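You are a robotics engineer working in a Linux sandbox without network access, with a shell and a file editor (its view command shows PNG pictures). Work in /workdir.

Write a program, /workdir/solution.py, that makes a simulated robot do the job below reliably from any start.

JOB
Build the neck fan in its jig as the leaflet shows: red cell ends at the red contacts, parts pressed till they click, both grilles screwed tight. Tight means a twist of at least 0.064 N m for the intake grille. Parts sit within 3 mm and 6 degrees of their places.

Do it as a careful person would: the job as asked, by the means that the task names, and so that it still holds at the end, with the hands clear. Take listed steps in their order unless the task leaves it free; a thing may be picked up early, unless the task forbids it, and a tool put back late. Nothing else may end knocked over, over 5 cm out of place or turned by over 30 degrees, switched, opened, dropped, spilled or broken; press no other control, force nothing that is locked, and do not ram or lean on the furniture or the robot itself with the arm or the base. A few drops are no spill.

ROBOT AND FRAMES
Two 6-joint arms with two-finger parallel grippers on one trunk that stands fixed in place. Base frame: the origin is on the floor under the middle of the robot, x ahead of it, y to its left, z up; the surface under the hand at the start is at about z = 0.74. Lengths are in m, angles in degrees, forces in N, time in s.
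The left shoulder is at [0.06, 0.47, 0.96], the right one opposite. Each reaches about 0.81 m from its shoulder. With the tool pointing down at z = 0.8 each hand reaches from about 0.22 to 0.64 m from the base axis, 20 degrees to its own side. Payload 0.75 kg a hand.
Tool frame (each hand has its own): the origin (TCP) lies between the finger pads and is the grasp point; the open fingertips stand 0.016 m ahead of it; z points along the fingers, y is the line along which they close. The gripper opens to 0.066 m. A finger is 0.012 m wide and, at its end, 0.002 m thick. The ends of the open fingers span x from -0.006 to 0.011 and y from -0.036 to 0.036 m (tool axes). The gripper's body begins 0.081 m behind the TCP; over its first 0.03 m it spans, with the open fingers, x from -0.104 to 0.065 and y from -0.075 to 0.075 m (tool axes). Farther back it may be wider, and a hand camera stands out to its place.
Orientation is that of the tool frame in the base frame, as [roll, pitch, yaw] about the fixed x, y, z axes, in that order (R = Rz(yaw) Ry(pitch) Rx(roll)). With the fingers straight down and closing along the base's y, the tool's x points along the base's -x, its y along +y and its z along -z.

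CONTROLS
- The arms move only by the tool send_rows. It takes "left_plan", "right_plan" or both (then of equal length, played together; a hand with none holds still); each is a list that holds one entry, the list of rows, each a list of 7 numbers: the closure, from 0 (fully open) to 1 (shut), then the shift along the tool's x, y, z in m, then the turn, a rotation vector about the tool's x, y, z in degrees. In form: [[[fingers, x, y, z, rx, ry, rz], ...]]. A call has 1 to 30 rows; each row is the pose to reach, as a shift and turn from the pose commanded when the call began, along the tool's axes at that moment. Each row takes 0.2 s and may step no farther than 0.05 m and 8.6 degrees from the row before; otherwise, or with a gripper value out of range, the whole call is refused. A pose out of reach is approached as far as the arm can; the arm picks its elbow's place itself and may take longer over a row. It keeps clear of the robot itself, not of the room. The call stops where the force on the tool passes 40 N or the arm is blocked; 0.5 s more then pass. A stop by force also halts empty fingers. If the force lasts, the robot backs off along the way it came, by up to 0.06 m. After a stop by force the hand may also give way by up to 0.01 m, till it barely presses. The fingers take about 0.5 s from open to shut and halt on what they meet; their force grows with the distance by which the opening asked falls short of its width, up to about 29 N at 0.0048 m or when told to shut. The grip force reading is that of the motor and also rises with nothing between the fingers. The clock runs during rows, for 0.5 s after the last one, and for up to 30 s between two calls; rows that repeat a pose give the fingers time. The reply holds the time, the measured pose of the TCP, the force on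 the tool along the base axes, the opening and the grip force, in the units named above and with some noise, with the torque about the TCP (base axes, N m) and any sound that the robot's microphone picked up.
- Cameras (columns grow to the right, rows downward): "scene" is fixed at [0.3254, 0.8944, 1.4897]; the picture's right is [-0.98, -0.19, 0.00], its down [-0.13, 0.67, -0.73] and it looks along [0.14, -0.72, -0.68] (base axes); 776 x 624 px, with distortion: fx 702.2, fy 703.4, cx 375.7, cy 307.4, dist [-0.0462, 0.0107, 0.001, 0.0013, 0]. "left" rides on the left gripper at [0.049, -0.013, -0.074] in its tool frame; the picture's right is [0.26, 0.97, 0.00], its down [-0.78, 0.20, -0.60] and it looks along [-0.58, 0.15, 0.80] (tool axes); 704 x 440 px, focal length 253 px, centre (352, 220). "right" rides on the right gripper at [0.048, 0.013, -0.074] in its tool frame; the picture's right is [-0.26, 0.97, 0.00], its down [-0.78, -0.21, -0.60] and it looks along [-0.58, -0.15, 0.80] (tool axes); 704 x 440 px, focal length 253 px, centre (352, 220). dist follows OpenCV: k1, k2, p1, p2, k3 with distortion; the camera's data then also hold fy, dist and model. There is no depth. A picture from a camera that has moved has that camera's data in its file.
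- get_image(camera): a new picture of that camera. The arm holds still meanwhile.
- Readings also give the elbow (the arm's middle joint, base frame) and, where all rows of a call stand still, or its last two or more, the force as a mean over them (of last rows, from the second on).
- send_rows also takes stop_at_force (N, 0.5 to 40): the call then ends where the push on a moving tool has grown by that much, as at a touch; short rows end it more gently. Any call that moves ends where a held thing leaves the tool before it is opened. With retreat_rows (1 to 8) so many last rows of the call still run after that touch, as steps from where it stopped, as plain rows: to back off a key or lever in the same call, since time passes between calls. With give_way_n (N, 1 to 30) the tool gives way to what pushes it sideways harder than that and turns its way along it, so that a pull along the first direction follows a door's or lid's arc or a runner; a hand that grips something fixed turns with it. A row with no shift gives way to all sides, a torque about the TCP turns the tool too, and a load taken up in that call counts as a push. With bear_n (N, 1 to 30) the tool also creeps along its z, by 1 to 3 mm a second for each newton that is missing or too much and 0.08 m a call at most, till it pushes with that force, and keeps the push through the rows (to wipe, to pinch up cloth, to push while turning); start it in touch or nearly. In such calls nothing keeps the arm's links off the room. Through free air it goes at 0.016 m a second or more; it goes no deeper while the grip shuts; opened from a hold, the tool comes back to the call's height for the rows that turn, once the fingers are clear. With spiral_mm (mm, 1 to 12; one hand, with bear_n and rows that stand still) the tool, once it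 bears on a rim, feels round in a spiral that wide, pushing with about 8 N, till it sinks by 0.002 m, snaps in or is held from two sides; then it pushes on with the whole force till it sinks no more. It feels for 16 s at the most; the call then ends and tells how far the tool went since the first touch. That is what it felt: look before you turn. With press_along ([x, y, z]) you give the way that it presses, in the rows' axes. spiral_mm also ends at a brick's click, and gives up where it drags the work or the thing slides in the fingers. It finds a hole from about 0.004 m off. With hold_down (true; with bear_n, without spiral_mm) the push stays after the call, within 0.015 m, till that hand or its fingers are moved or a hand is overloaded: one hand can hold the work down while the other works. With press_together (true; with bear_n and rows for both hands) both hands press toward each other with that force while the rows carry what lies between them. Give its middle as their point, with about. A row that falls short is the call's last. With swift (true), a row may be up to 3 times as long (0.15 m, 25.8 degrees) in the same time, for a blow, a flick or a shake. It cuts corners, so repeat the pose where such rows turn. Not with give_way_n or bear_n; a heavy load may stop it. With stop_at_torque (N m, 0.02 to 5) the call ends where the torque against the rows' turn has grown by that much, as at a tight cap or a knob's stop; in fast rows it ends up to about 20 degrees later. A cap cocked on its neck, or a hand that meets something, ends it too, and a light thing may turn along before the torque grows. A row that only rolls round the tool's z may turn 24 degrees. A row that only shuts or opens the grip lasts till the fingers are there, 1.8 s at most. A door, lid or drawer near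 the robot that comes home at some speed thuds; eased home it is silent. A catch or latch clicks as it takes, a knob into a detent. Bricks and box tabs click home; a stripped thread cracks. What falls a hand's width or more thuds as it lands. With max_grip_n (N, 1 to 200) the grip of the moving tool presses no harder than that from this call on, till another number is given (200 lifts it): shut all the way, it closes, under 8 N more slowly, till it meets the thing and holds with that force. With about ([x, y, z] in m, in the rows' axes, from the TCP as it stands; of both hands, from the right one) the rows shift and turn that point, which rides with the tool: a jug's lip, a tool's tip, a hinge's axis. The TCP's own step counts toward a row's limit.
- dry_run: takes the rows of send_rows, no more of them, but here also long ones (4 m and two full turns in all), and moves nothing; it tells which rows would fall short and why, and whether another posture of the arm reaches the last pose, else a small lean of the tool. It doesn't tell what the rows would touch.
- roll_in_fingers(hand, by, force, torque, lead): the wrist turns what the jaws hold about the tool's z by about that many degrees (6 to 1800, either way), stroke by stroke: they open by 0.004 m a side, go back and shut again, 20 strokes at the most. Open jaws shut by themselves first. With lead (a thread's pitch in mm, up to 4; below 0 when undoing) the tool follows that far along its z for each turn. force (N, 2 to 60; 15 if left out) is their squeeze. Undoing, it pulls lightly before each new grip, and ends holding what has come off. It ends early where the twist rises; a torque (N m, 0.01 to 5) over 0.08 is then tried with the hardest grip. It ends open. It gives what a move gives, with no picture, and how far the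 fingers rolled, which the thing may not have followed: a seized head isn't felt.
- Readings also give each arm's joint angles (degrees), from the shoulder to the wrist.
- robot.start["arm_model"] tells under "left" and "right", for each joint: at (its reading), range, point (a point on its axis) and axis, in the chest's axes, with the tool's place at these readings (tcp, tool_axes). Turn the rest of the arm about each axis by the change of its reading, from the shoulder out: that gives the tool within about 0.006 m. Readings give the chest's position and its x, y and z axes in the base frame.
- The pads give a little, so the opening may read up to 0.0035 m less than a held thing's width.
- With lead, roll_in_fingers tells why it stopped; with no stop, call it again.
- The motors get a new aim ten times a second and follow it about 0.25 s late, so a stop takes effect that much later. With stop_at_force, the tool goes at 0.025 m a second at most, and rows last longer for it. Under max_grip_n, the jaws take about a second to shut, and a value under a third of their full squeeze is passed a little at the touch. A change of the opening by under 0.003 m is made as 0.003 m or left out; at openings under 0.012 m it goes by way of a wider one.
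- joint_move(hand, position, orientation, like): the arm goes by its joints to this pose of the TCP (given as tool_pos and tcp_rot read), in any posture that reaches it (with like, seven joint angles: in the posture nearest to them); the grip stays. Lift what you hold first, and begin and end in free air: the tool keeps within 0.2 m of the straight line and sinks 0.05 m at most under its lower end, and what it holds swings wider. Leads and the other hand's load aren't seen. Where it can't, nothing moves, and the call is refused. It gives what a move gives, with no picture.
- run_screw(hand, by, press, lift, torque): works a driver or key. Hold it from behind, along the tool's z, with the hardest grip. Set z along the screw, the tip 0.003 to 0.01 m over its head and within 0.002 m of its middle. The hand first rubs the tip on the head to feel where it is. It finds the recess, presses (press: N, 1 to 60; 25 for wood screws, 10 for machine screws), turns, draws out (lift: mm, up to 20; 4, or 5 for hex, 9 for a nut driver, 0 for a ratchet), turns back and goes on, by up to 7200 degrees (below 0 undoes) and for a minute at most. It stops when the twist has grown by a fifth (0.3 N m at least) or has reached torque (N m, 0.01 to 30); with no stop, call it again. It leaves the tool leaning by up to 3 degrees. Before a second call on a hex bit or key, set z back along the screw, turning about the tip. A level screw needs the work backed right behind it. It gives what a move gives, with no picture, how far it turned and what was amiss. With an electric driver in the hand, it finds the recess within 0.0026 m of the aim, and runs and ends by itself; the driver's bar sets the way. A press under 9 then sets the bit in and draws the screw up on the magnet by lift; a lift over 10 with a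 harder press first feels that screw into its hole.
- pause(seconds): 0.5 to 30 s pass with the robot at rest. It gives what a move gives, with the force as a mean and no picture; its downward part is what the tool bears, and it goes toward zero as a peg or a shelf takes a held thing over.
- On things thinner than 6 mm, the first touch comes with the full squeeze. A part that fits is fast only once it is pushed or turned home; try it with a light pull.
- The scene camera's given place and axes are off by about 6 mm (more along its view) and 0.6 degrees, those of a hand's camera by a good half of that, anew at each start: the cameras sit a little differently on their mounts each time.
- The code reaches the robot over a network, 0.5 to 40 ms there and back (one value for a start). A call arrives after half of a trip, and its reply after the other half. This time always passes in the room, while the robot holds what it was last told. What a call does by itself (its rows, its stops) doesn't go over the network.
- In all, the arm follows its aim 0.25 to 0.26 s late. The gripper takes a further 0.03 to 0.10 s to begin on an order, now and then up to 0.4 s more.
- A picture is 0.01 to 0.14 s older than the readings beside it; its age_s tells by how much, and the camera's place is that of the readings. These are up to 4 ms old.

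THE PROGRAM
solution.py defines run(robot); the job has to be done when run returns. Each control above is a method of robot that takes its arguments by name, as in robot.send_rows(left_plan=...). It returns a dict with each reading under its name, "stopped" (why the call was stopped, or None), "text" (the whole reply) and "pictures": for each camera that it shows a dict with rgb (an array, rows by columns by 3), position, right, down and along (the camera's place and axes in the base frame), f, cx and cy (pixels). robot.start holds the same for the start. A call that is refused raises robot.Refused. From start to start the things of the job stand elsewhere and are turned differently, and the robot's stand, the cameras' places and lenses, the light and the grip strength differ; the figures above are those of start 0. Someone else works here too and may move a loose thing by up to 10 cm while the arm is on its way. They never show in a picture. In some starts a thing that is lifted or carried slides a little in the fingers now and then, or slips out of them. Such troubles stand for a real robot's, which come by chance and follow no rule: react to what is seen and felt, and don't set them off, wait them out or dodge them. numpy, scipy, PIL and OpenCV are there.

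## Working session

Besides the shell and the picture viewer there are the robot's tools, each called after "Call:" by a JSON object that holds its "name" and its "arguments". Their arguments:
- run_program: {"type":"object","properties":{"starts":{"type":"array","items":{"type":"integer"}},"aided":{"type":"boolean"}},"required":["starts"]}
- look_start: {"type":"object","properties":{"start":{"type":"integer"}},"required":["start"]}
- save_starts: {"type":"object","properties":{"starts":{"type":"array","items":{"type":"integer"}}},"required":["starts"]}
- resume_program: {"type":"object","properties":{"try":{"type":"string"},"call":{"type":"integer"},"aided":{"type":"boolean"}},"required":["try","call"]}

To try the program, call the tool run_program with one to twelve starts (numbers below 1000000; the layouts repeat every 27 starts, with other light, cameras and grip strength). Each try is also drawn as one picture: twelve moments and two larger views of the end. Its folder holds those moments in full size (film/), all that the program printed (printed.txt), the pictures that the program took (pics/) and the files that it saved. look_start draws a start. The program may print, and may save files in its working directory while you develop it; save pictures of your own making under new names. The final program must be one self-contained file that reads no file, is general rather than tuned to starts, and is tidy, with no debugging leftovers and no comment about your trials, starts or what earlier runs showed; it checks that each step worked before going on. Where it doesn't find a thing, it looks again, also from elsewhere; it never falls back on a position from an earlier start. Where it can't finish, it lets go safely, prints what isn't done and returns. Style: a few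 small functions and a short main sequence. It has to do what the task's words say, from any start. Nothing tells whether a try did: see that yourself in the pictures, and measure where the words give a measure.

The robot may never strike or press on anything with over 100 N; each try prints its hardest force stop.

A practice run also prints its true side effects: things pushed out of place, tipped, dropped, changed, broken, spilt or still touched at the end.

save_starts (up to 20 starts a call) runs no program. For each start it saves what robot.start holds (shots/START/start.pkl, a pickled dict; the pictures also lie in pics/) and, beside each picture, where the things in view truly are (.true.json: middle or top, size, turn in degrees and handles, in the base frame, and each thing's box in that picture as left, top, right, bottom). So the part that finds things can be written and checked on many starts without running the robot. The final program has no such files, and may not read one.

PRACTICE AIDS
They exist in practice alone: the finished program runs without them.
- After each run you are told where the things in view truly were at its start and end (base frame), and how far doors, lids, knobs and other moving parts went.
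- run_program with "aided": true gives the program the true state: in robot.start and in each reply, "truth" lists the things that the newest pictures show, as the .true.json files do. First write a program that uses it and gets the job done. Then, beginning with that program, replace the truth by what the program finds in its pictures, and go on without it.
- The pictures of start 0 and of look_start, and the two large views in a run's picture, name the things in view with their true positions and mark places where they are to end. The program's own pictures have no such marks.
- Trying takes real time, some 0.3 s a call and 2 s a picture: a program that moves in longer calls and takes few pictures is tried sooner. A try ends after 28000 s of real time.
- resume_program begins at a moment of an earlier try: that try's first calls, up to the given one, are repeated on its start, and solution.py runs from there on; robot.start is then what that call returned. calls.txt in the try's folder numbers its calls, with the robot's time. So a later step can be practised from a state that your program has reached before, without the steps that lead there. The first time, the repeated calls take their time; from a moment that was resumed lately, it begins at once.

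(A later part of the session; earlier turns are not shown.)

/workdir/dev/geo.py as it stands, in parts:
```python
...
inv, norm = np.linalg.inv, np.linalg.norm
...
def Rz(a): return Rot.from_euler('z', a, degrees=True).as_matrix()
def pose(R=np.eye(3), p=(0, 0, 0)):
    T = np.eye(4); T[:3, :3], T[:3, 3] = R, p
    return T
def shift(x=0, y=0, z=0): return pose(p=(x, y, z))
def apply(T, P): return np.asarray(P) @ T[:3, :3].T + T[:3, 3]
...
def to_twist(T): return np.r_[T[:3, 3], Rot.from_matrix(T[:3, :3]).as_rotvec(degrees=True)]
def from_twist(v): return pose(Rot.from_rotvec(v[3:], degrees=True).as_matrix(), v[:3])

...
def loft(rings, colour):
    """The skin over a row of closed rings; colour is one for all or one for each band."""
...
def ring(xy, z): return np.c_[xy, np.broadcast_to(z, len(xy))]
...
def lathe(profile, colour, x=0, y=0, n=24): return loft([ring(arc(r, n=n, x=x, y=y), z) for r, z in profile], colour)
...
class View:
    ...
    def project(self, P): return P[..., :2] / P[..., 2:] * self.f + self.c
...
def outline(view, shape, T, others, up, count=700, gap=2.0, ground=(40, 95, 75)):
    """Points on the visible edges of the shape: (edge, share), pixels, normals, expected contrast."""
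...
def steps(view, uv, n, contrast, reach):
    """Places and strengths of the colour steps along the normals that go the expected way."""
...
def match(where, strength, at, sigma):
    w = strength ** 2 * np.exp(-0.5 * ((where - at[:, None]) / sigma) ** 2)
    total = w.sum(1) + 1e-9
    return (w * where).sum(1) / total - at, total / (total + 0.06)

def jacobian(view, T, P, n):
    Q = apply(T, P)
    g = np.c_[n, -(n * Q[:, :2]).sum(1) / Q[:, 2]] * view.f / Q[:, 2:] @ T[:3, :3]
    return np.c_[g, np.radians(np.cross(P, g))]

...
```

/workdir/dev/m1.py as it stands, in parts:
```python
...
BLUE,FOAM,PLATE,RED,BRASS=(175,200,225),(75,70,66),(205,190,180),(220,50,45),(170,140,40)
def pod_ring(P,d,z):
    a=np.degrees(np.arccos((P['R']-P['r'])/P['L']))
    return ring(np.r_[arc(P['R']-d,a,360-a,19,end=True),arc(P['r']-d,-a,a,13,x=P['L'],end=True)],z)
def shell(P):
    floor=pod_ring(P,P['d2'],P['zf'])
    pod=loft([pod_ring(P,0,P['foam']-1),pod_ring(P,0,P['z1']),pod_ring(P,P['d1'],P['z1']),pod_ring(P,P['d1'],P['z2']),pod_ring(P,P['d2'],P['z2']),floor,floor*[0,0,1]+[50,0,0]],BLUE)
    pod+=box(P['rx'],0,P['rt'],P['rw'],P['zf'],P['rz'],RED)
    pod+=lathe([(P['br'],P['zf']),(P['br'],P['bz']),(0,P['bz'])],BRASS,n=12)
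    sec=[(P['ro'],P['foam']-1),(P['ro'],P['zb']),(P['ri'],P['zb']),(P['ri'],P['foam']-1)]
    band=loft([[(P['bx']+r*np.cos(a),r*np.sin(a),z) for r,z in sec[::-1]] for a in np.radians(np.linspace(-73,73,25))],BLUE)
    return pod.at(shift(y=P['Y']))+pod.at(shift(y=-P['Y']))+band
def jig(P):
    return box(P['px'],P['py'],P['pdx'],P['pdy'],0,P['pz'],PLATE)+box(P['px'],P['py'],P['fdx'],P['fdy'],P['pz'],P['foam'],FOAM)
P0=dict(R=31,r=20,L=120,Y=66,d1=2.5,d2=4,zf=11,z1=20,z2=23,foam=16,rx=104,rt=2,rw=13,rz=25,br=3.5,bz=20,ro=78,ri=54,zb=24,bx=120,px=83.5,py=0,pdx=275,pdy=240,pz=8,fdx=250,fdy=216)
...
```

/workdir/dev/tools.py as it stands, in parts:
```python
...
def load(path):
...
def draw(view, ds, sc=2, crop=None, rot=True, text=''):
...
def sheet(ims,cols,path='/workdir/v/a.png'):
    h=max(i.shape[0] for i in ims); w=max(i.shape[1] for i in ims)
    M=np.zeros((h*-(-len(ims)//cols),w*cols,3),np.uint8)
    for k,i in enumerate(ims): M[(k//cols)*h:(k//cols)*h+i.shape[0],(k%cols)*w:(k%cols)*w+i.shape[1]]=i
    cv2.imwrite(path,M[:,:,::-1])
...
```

View /workdir/v/a.png

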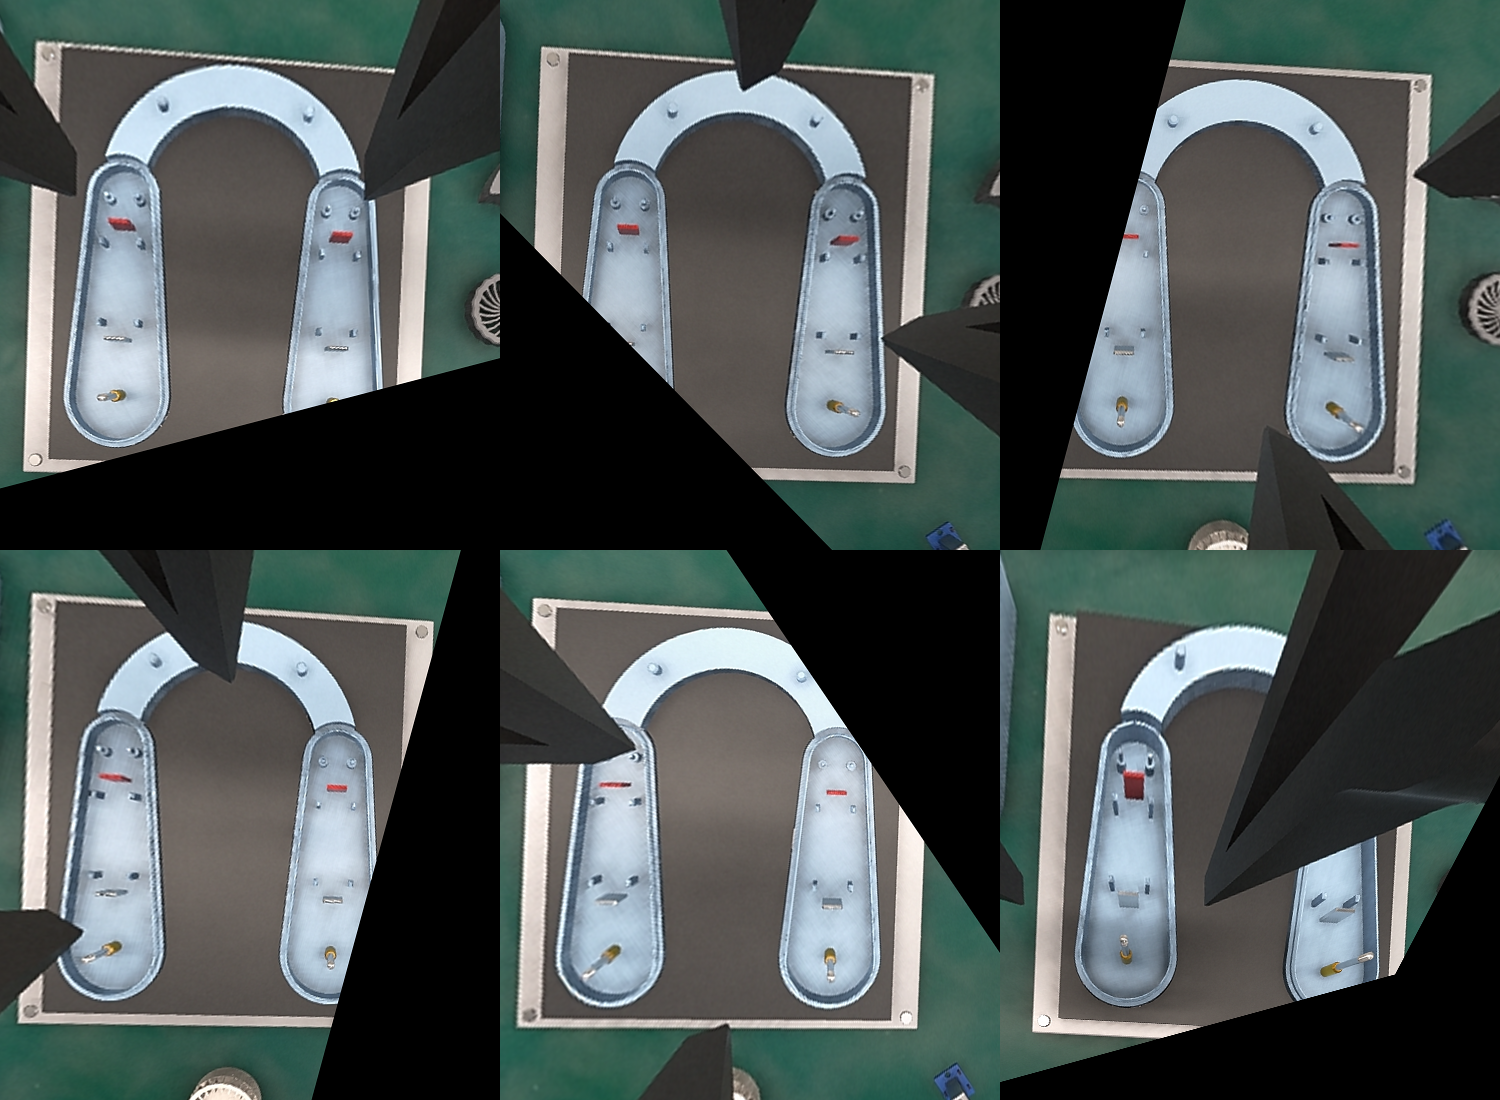

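```bash
cd /workdir/dev; cat >> tools.py <<'E'
def bundle(views, Ts, build, P, free, iters=4, reach=3, masks=None, spread=None, T0s=None, others=None, psig=3.0, count=900, ground=(40,95,75), ups=None, verbose=True, fixed=False):
    """joint fit of the poses (cam<-body) and the shape's parameters"""
    P=dict(P); Ts=list(Ts); nf=len(free)
    for it in range(iters):
        S=build(P); dS=[]
        for k in free:
            S2=build({**P,k:P[k]+0.01}); assert S2.edges.shape==S.edges.shape,k
            dS.append((S2.edges-S.edges)/0.01)
        data=[]
        for i,(v,T) in enumerate(zip(views,Ts)):
            edge,share,uv,n,con=outline(v,S,T,others[i] if others else [],T[:3,2] if ups is None else ups[i],count,gap=1.0,ground=ground)
            if masks is not None and masks[i] is not None:
                ok=~masks[i][uv[:,1].round().astype(int),uv[:,0].round().astype(int)]
                edge,share,uv,n,con=edge[ok],share[ok],uv[ok],n[ok],con[ok]
            f=lambda E:E[edge,0]+(E[edge,1]-E[edge,0])*share[:,None]
            data.append((f(S.edges),np.array([f(d) for d in dS]).reshape(nf,len(edge),3),uv,n,*steps(v,uv,n,con,reach),np.minimum(norm(con,axis=1)/120,1)))
        dp=np.zeros(nf)
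        for sigma in np.geomspace(reach/2,max(reach/8,0.6),6):
            N=nf+6*len(views); H=np.zeros((N,N)); g=np.zeros(N); ds=[]
            H[:nf,:nf]=np.eye(nf)/psig**2; g[:nf]=-dp/psig**2
            for i,(v,T,(X,dX,uv,n,where,st,trust)) in enumerate(zip(views,Ts,data)):
                X=X+np.tensordot(dp,dX,1)
                at=((v.project(apply(T,X))-uv)*n).sum(1)
                miss,w=match(where,st,at,sigma)
                J=jacobian(v,T,X,n); J=np.c_[(dX*J[None,:,:3]).sum(2).T,J]
                idx=np.r_[np.arange(nf),nf+6*i+np.arange(6)]
                Wt=J.T*w*trust/sigma**2
                H[np.ix_(idx,idx)]+=Wt@J; g[idx]+=Wt@miss
                pr=1/np.square(spread if spread is not None else [50,50,50,10,10,10])
                ii=idx[nf:]; H[ii,ii]+=pr
                if T0s is not None: g[ii]-=pr*to_twist(inv(T0s[i])@T)
                ds.append(dict(uv=uv+at[:,None]*n,w=w,miss=miss,trust=trust))
            x=np.linalg.solve(H,g); dp+=x[:nf]
            Ts=[T@from_twist(x[nf+6*i:nf+6*i+6]) for i,T in enumerate(Ts)]
        for k,d in zip(free,dp): P[k]=P[k]+d
        if verbose:
            m=np.concatenate([d['miss'] for d in ds]); w=np.concatenate([d['w'] for d in ds])
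            print(it,'inl %.2f rms %.3f'%(w.mean(),np.sqrt((w*m*m).sum()/w.sum())))
    sd=np.sqrt(np.diag(inv(H)))[:nf]
    if verbose: print(' '.join('%s=%.2f(%.2f)'%(k,P[k],s) for k,s in zip(free,sd)))
    return P,Ts,ds
def finger_mask(E):
    M=np.array([e['view'].rgb for e in E]); g=M[...,1]-M[...,0]; 
    m=((np.percentile(M.mean(3),90,axis=0)<95)&(np.percentile(g,90,axis=0)<10)).astype(np.uint8); m[:120]=0
    m=cv2.morphologyEx(m,cv2.MORPH_OPEN,np.ones((3,3),np.uint8))
    m[260:,:150]=1; m[260:,550:]=1
    return cv2.dilate(m,np.ones((9,9),np.uint8))>0
E
cat > m2.py <<'E'
from m1 import *
E=load('/workdir/runs/005_start8/log.pkl')
mask=finger_mask(E[:32]); E=E[:20]
W=shift(403-83.5,120,740)@pose(Rz(-3),(0,0,-8))
P=dict(P0,px=84,pdx=258,pdy=240,fdx=246,fdy=212)
build=lambda P:shell(P)+jig(P)
views=[e['view'] for e in E]; Ts=[inv(e['cam'])@W for e in E]; masks=[mask]*20
P,Ts,ds=bundle(views,Ts,build,P,[],iters=2,reach=30,masks=masks)
P,Ts,ds=bundle(views,Ts,build,P,['px','py','pdx','pdy','fdx','fdy','ri','bx'],iters=3,reach=12,masks=masks)
P,Ts,ds=bundle(views,Ts,build,P,['px','py','pdx','pdy','fdx','fdy','ri','bx','ro','pz','foam','zb','z1','r','L','R','rx','rz'],iters=3,reach=6,masks=masks)
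print(np.array([d['w'].mean() for d in ds]))
pickle.dump((P,Ts),open('shell1.pkl','wb'))
sheet([draw(views[i],[ds[i]],1.3) for i in (0,3,6,9)],2)
E
time python3 m2.py
```

```text
0 inl 0.73 rms 2.741
1 inl 0.83 rms 2.425

0 inl 0.80 rms 0.878
1 inl 0.82 rms 0.873
2 inl 0.83 rms 0.861
px=83.10(0.08) py=0.15(0.06) pdx=266.48(0.17) pdy=251.39(0.14) fdx=247.97(0.16) fdy=212.83(0.11) ri=53.48(0.09) bx=120.16(0.11)
0 inl 0.81 rms 0.479
1 inl 0.82 rms 0.471
2 inl 0.82 rms 0.470
px=83.42(0.06) py=0.01(0.03) pdx=265.16(0.14) pdy=250.03(0.11) fdx=247.13(0.13) fdy=212.04(0.07) ri=53.39(0.06) bx=120.86(0.12) ro=77.74(0.07) pz=10.55(0.08) foam=18.39(0.06) zb=25.45(0.09) z1=20.41(0.04) r=21.01(0.02) L=120.25(0.09) R=31.01(0.02) rx=102.50(0.10) rz=27.70(0.15)
[0.87 0.86 0.85 0.85 0.85 0.85 0.78 0.48 0.83 0.84 0.79 0.84 0.85 0.83 0.81 0.81 0.86 0.82 0.81 0.87]
real	0m2.971s
user	0m4.595s
sys	0m0.563s
```

View /workdir/v/a.png

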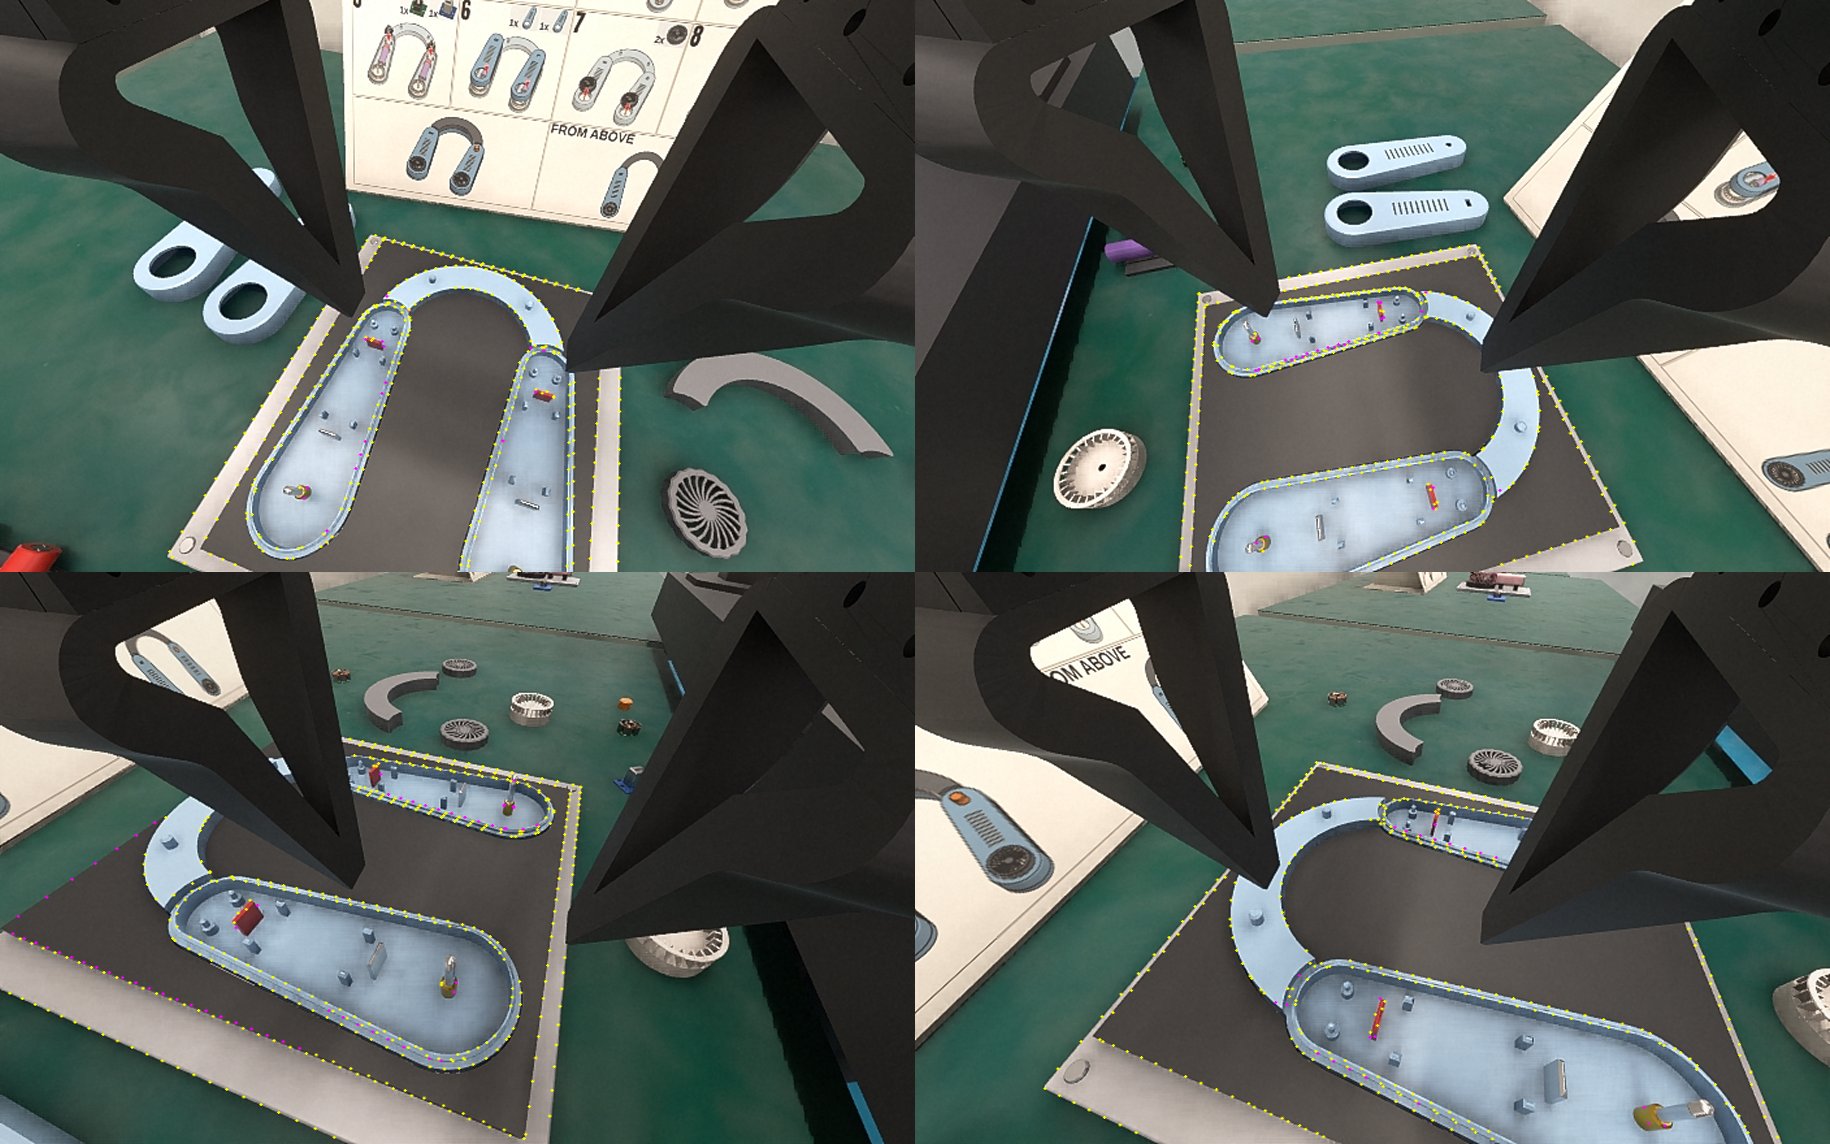

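```bash
cd /workdir/dev; cat > m3.py <<'E'
from m1 import *
STEEL=(150,165,180); SHINE=(235,225,215)
def sweep(sec,x,a0,a1,col,n=25):
    rings=np.array([[(x+r*np.cos(a),r*np.sin(a),z) for r,z in sec] for a in np.radians(np.linspace(a0,a1,n))])
    return loft(rings,col)
def shell(P):
    floor=pod_ring(P,P['d2'],P['zf'])
    pod=loft([pod_ring(P,P['d0'],P['foam']-0.5),pod_ring(P,P['d0'],P['z1']),pod_ring(P,P['d1'],P['z1']),pod_ring(P,P['d1b'],P['z2']),pod_ring(P,P['d2'],P['z2']),floor,floor*[0,0,1]+[50,0,0]],BLUE)
    pod+=box(P['rx'],0,P['rt'],P['rw'],P['zf'],P['rz'],RED)
    pod+=box(P['sx'],0,P['st'],P['rw'],P['zf'],P['rz'],STEEL)
    pod+=lathe([(P['br'],P['zf']),(P['br'],P['bz']),(0,P['bz'])],BRASS,n=16)
    pod+=lathe([(P['shr'],P['bz']),(P['shr'],P['shz']),(P['shr2'],P['shz2']),(0,P['shz2'])],[(150,175,200),SHINE,SHINE],n=16)
    for s in (1,-1):
        for k in ('c1','c2'): pod+=box(P[k],s*P['cy'],P['cdx'],P['cdy'],P['zf'],P['cz'],BLUE)
        pod+=lathe([(P['qr'],P['zf']),(P['qr'],P['qz']),(P['qr2'],P['qz']),(P['qr2'],P['qz2']),(0,P['qz2'])],BLUE,P['qx'],s*P['qy'],n=16)
    sec=[(P['ro'],P['foam']-1),(P['ri'],P['foam']-1),(P['ri'],P['zb']),(P['ro'],P['zb'])]
    band=sweep(sec,P['bx'],-71,71,BLUE)
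    for s in (1,-1): band+=lathe([(P['gr'],P['zb']),(P['gr'],P['gz']),(0,P['gz'])],BLUE,P['gx'],s*P['gy'],n=16)
    return pod.at(shift(y=P['Y']))+pod.at(shift(y=-P['Y']))+band
build=lambda P:shell(P)+jig(P)
if __name__=='__main__':
    E=load('/workdir/runs/005_start8/log.pkl')
    mask=finger_mask(E[:32]); E=E[:20]
    P,Ts=pickle.load(open('shell1.pkl','rb'))
    keep=[i for i in range(20) if i!=7]
    views=[E[i]['view'] for i in keep]; Ts=[Ts[i] for i in keep]; masks=[mask]*19
    P.update(d0=0,d1b=2.5,sx=33,st=2,shr=2,shz=38,shr2=1,shz2=43,c1=44,c2=91,cy=10,cdx=4,cdy=3,cz=21,qr=3,qz=18,qr2=1.3,qz2=23,qx=120,qy=8.5,gr=2.5,gz=32,gx=120+66*np.cos(0.7),gy=66*np.sin(0.7),zf=12)
    fr=[k for k in P if k not in('Y','d0','L')]; P['L']=120
    P,Ts,ds=bundle(views,Ts,build,P,fr,iters=4,reach=6,masks=masks,count=3000,psig=1)
    P,Ts,ds=bundle(views,Ts,build,P,fr,iters=4,reach=3,masks=masks,count=3000,psig=1)
    print(np.array([d['w'].mean() for d in ds]))
    pickle.dump((P,Ts),open('shell2.pkl','wb'))
    sheet([draw(views[i],[ds[i]],3.6,c) for i,c in ((8,(370,95,170,170)),(8,(130,70,170,170)),(5,(90,70,170,170)),(7,(130,70,170,170)),(6,(370,130,170,170)),(6,(530,165,170,170)))],3)
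E
time python3 m3.py
```

```text
0 inl 0.81 rms 0.413
1 inl 0.82 rms 0.402
2 inl 0.83 rms 0.402
3 inl 0.82 rms 0.402
R=31.11(0.01) r=21.08(0.02) d1=2.53(0.04) d2=4.43(0.01) zf=12.32(1.00) z1=19.71(0.29) z2=22.50(0.29) foam=17.93(0.29) rx=102.03(0.04) rt=3.06(0.07) rw=10.49(0.09) rz=27.27(0.30) br=2.64(0.04) bz=22.71(0.31) ro=78.28(0.04) ri=54.01(0.04) zb=24.87(0.29) bx=119.58(0.05) px=83.07(0.03) py=0.01(0.02) pdx=264.24(0.07) pdy=249.49(0.06) pz=10.31(0.29) fdx=246.34(0.06) fdy=211.78(0.04) d1b=1.88(0.02) sx=33.09(0.08) st=1.10(0.15) shr=1.13(0.04) shz=37.93(0.38) shr2=0.98(0.06) shz2=43.28(0.31) c1=45.53(0.05) c2=90.12(0.05) cy=10.97(0.04) cdx=-0.92(0.07) cdy=-0.95(0.09) cz=24.59(0.38) qr=3.30(1.00) qz=15.79(1.00) qr2=0.88(0.04) qz2=22.76(0.32) qx=118.98(0.06) qy=9.39(0.05) gr=3.01(0.05) gz=30.55(0.32) gx=170.29(0.07) gy=42.51(0.05)
0 inl 0.81 rms 0.373
1 inl 0.82 rms 0.372
2 inl 0.82 rms 0.376
3 inl 0.82 rms 0.375
R=31.10(0.01) r=21.07(0.01) d1=2.51(0.03) d2=4.44(0.01) zf=12.44(1.00) z1=19.70(0.29) z2=22.58(0.29) foam=17.93(0.29) rx=101.97(0.04) rt=3.25(0.06) rw=10.34(0.08) rz=27.32(0.30) br=2.68(0.03) bz=22.91(0.30) ro=78.24(0.03) ri=53.98(0.03) zb=24.89(0.29) bx=119.63(0.04) px=83.09(0.02) py=0.01(0.01) pdx=264.10(0.06) pdy=249.41(0.05) pz=10.40(0.29) fdx=246.31(0.05) fdy=211.78(0.03) d1b=1.63(0.02) sx=33.06(0.07) st=0.94(0.13) shr=1.28(0.03) shz=37.85(0.35) shr2=1.00(0.04) shz2=43.25(0.31) c1=44.65(0.05) c2=90.86(0.06) cy=10.97(0.03) cdx=0.46(0.08) cdy=-1.44(0.06) cz=23.66(0.34) qr=3.30(1.00) qz=15.77(1.00) qr2=0.87(0.03) qz2=23.16(0.31) qx=118.86(0.05) qy=9.03(0.04) gr=3.01(0.04) gz=30.62(0.31) gx=170.27(0.06) gy=42.51(0.04)
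[0.86 0.86 0.85 0.85 0.85 0.79 0.79 0.8  0.83 0.76 0.82 0.83 0.84 0.79 0.78 0.82 0.83 0.79 0.83]
real	0m8.505s
user	0m13.996s
sys	0m1.321s
```

View /workdir/v/a.png

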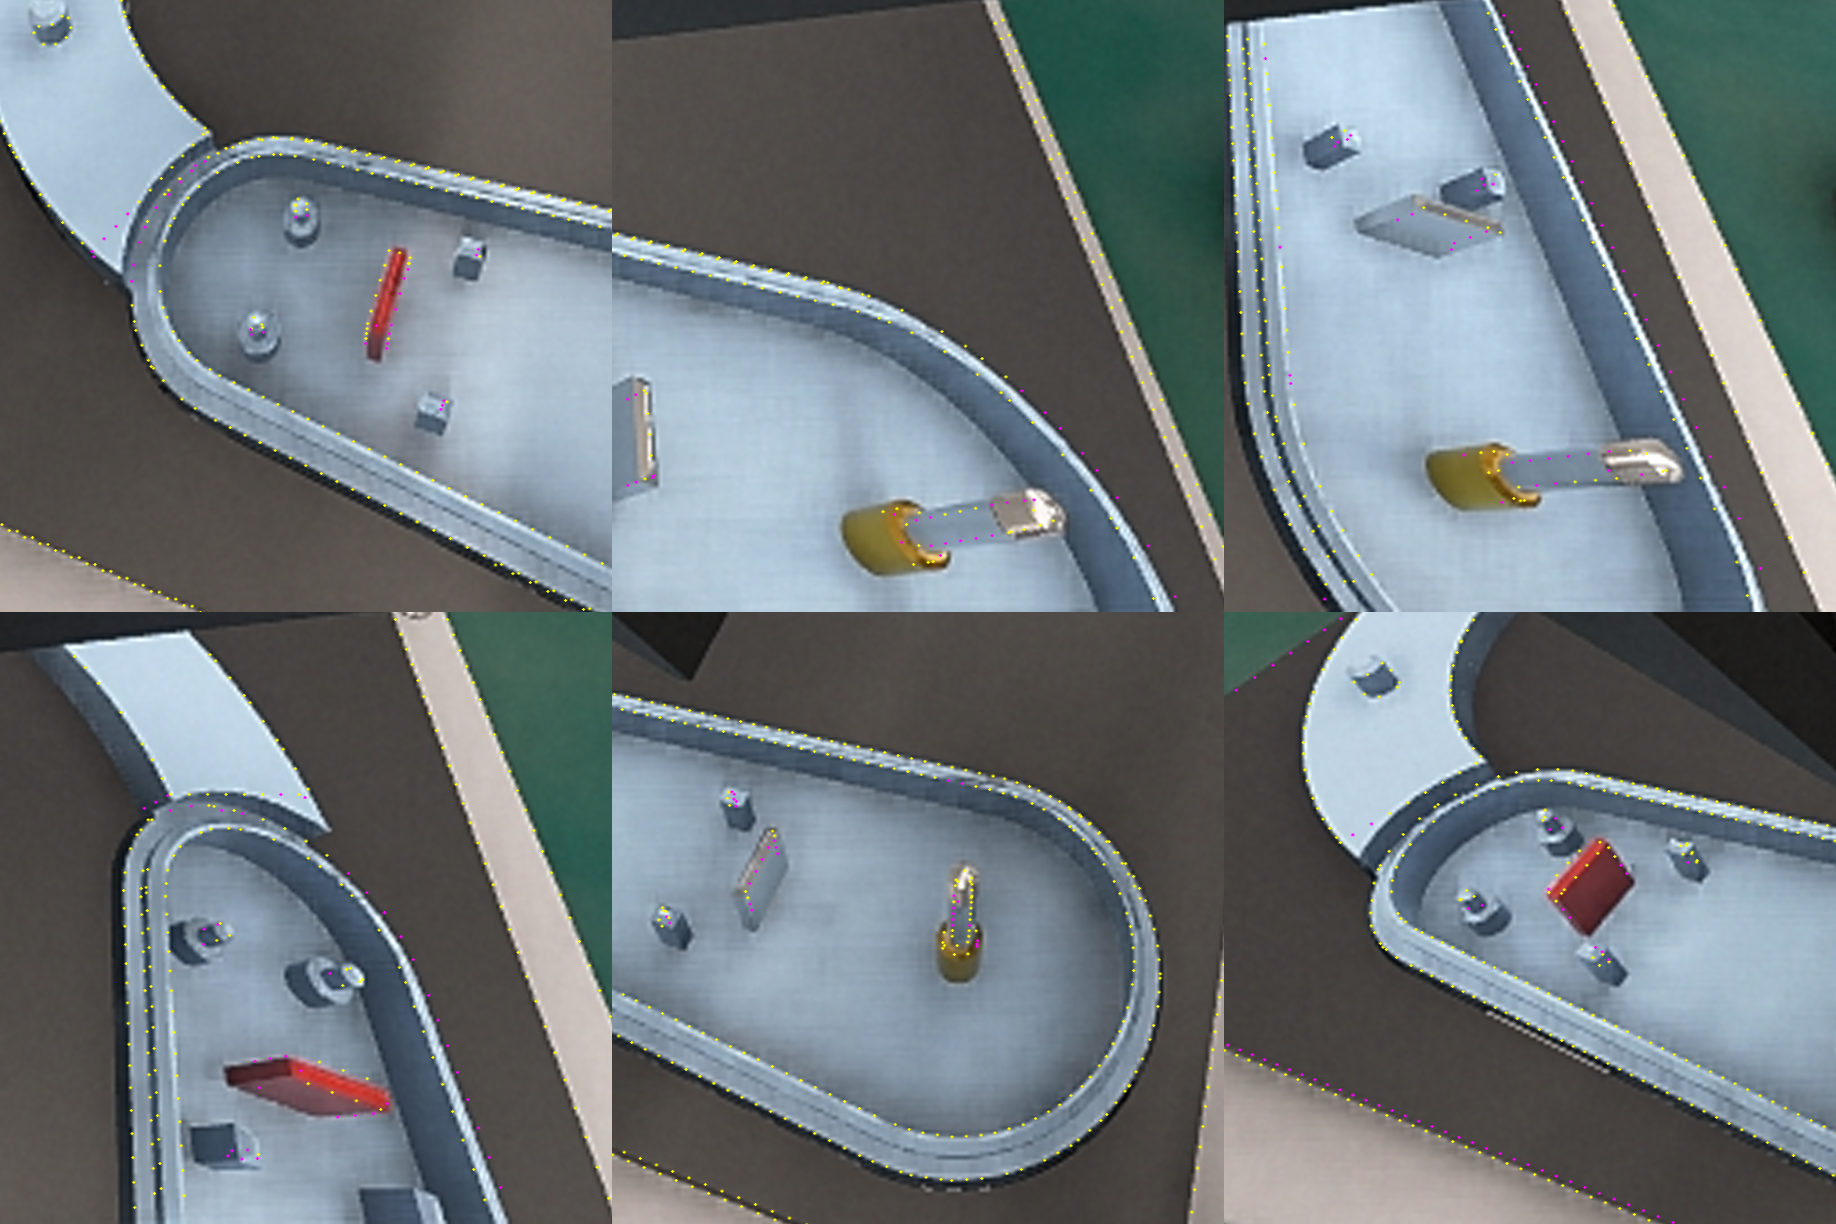

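```bash
cd /workdir/dev; cat > m4.py <<'E'
from m3 import *
def rect(x,dx,dy,z): return ring(np.array([[1,-1],[1,1],[-1,1],[-1,-1]])*[dx/2,dy/2]+[x,0],z)
def jig(P):
    return loft([rect(P['px'],P['pdx'],P['pdy'],P['z0']),rect(P['px'],P['pdx'],P['pdy'],P['pz']),rect(P['px'],P['fdx'],P['fdy'],P['pz']),rect(P['px'],P['fdx'],P['fdy'],P['foam']),rect(P['px'],P['fdx']-12,P['fdy']-12,P['foam'])],[PLATE,PLATE,FOAM,FOAM])
build=lambda P:shell(P)+jig(P)
if __name__=='__main__':
    E=load('/workdir/runs/005_start8/log.pkl')
    mask=finger_mask(E[:32]); E=E[:20]
    P,Ts=pickle.load(open('shell2.pkl','rb'))
    keep=[i for i in range(20) if i!=7]
    views=[E[i]['view'] for i in keep]; masks=[mask]*19
    P.update(z0=0,cdx=4,cdy=3,shr=1.9,br=3.2,qr2=1.3,rt=2,st=2,rw=13,zf=12,c1=45,c2=90,cy=10.5,cz=21,rz=26,qz=17)
    fr=[k for k in P if k not in('Y','d0','L','z1')]
    P,Ts,ds=bundle(views,Ts,build,P,fr,iters=4,reach=5,masks=masks,count=3000,psig=1,ground=FOAM)
    P,Ts,ds=bundle(views,Ts,build,P,fr,iters=4,reach=3,masks=masks,count=3000,psig=1,ground=FOAM)
    print(np.array([d['w'].mean() for d in ds]))
    pickle.dump((P,Ts),open('shell3.pkl','wb'))
    sheet([draw(views[i],[ds[i]],3.6,c) for i,c in ((8,(370,95,170,170)),(8,(130,70,170,170)),(5,(90,70,170,170)),(7,(130,70,170,170)),(6,(370,130,170,170)),(6,(530,165,170,170)))],3)
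    for f in (250,251.5,253,254.5,256):
        for v in views: v.f=f
        P2,T2,ds=bundle(views,Ts,build,P,fr,iters=2,reach=3,masks=masks,count=1500,psig=1,ground=FOAM,verbose=False)
        m=np.concatenate([d['miss'] for d in ds]); w=np.concatenate([d['w'] for d in ds])
        print(f,'inl %.4f rms %.4f'%(w.mean(),np.sqrt((w*m*m).sum()/w.sum())))
E
time python3 m4.py
```

```text
0 inl 0.80 rms 0.402
1 inl 0.80 rms 0.399
2 inl 0.80 rms 0.401
3 inl 0.80 rms 0.403
R=30.94(0.01) r=20.92(0.01) d1=2.42(0.04) d2=4.24(0.02) zf=14.04(0.04) z2=22.66(0.04) foam=18.79(0.04) rx=101.98(0.03) rt=2.17(0.04) rw=11.94(0.05) rz=26.84(0.07) br=3.45(0.02) bz=23.65(0.10) ro=78.20(0.03) ri=54.00(0.03) zb=25.21(0.05) bx=119.54(0.05) px=83.00(0.03) py=0.01(1.00) pdx=263.77(0.06) pdy=249.14(0.05) pz=10.79(0.05) fdx=245.72(0.05) fdy=211.35(0.03) d1b=1.31(0.02) sx=33.73(0.03) st=2.21(0.05) shr=1.89(0.02) shz=38.74(0.17) shr2=1.43(0.06) shz2=43.76(0.12) c1=43.92(0.03) c2=91.84(0.04) cy=10.89(0.02) cdx=4.01(0.04) cdy=2.58(0.04) cz=23.14(0.08) qr=2.97(0.03) qz=18.95(0.09) qr2=1.32(0.03) qz2=23.29(0.15) qx=118.78(0.04) qy=8.79(0.03) gr=3.01(0.05) gz=30.77(0.15) gx=170.23(0.07) gy=42.51(0.05) z0=-0.00(1.00)
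0 inl 0.80 rms 0.392
1 inl 0.80 rms 0.394
2 inl 0.80 rms 0.396
3 inl 0.80 rms 0.396
R=30.92(0.01) r=20.92(0.01) d1=2.42(0.04) d2=4.24(0.02) zf=14.10(0.04) z2=22.74(0.04) foam=18.78(0.04) rx=102.00(0.03) rt=2.17(0.04) rw=11.93(0.04) rz=26.88(0.07) br=3.44(0.02) bz=23.72(0.10) ro=78.16(0.03) ri=53.93(0.03) zb=25.30(0.05) bx=119.60(0.04) px=83.04(0.02) py=0.01(1.00) pdx=263.77(0.06) pdy=249.14(0.05) pz=10.84(0.05) fdx=245.78(0.05) fdy=211.39(0.03) d1b=1.24(0.02) sx=33.75(0.03) st=2.23(0.05) shr=1.91(0.02) shz=39.05(0.16) shr2=1.10(0.06) shz2=43.58(0.12) c1=43.94(0.03) c2=91.86(0.03) cy=10.89(0.02) cdx=4.02(0.04) cdy=2.57(0.04) cz=23.18(0.08) qr=2.97(0.03) qz=18.95(0.09) qr2=1.31(0.03) qz2=23.34(0.15) qx=118.81(0.04) qy=8.80(0.03) gr=3.03(0.04) gz=30.89(0.15) gx=170.25(0.07) gy=42.50(0.05) z0=-0.00(1.00)
[0.88 0.87 0.86 0.86 0.88 0.8  0.79 0.73 0.76 0.76 0.73 0.75 0.75 0.77 0.71 0.81 0.84 0.8  0.84]
250 inl 0.8032 rms 0.4049
251.5 inl 0.8054 rms 0.3968
253 inl 0.8038 rms 0.3971
254.5 inl 0.8016 rms 0.4028
256 inl 0.7995 rms 0.4107
real	0m17.757s
user	0m29.713s
sys	0m2.995s
```

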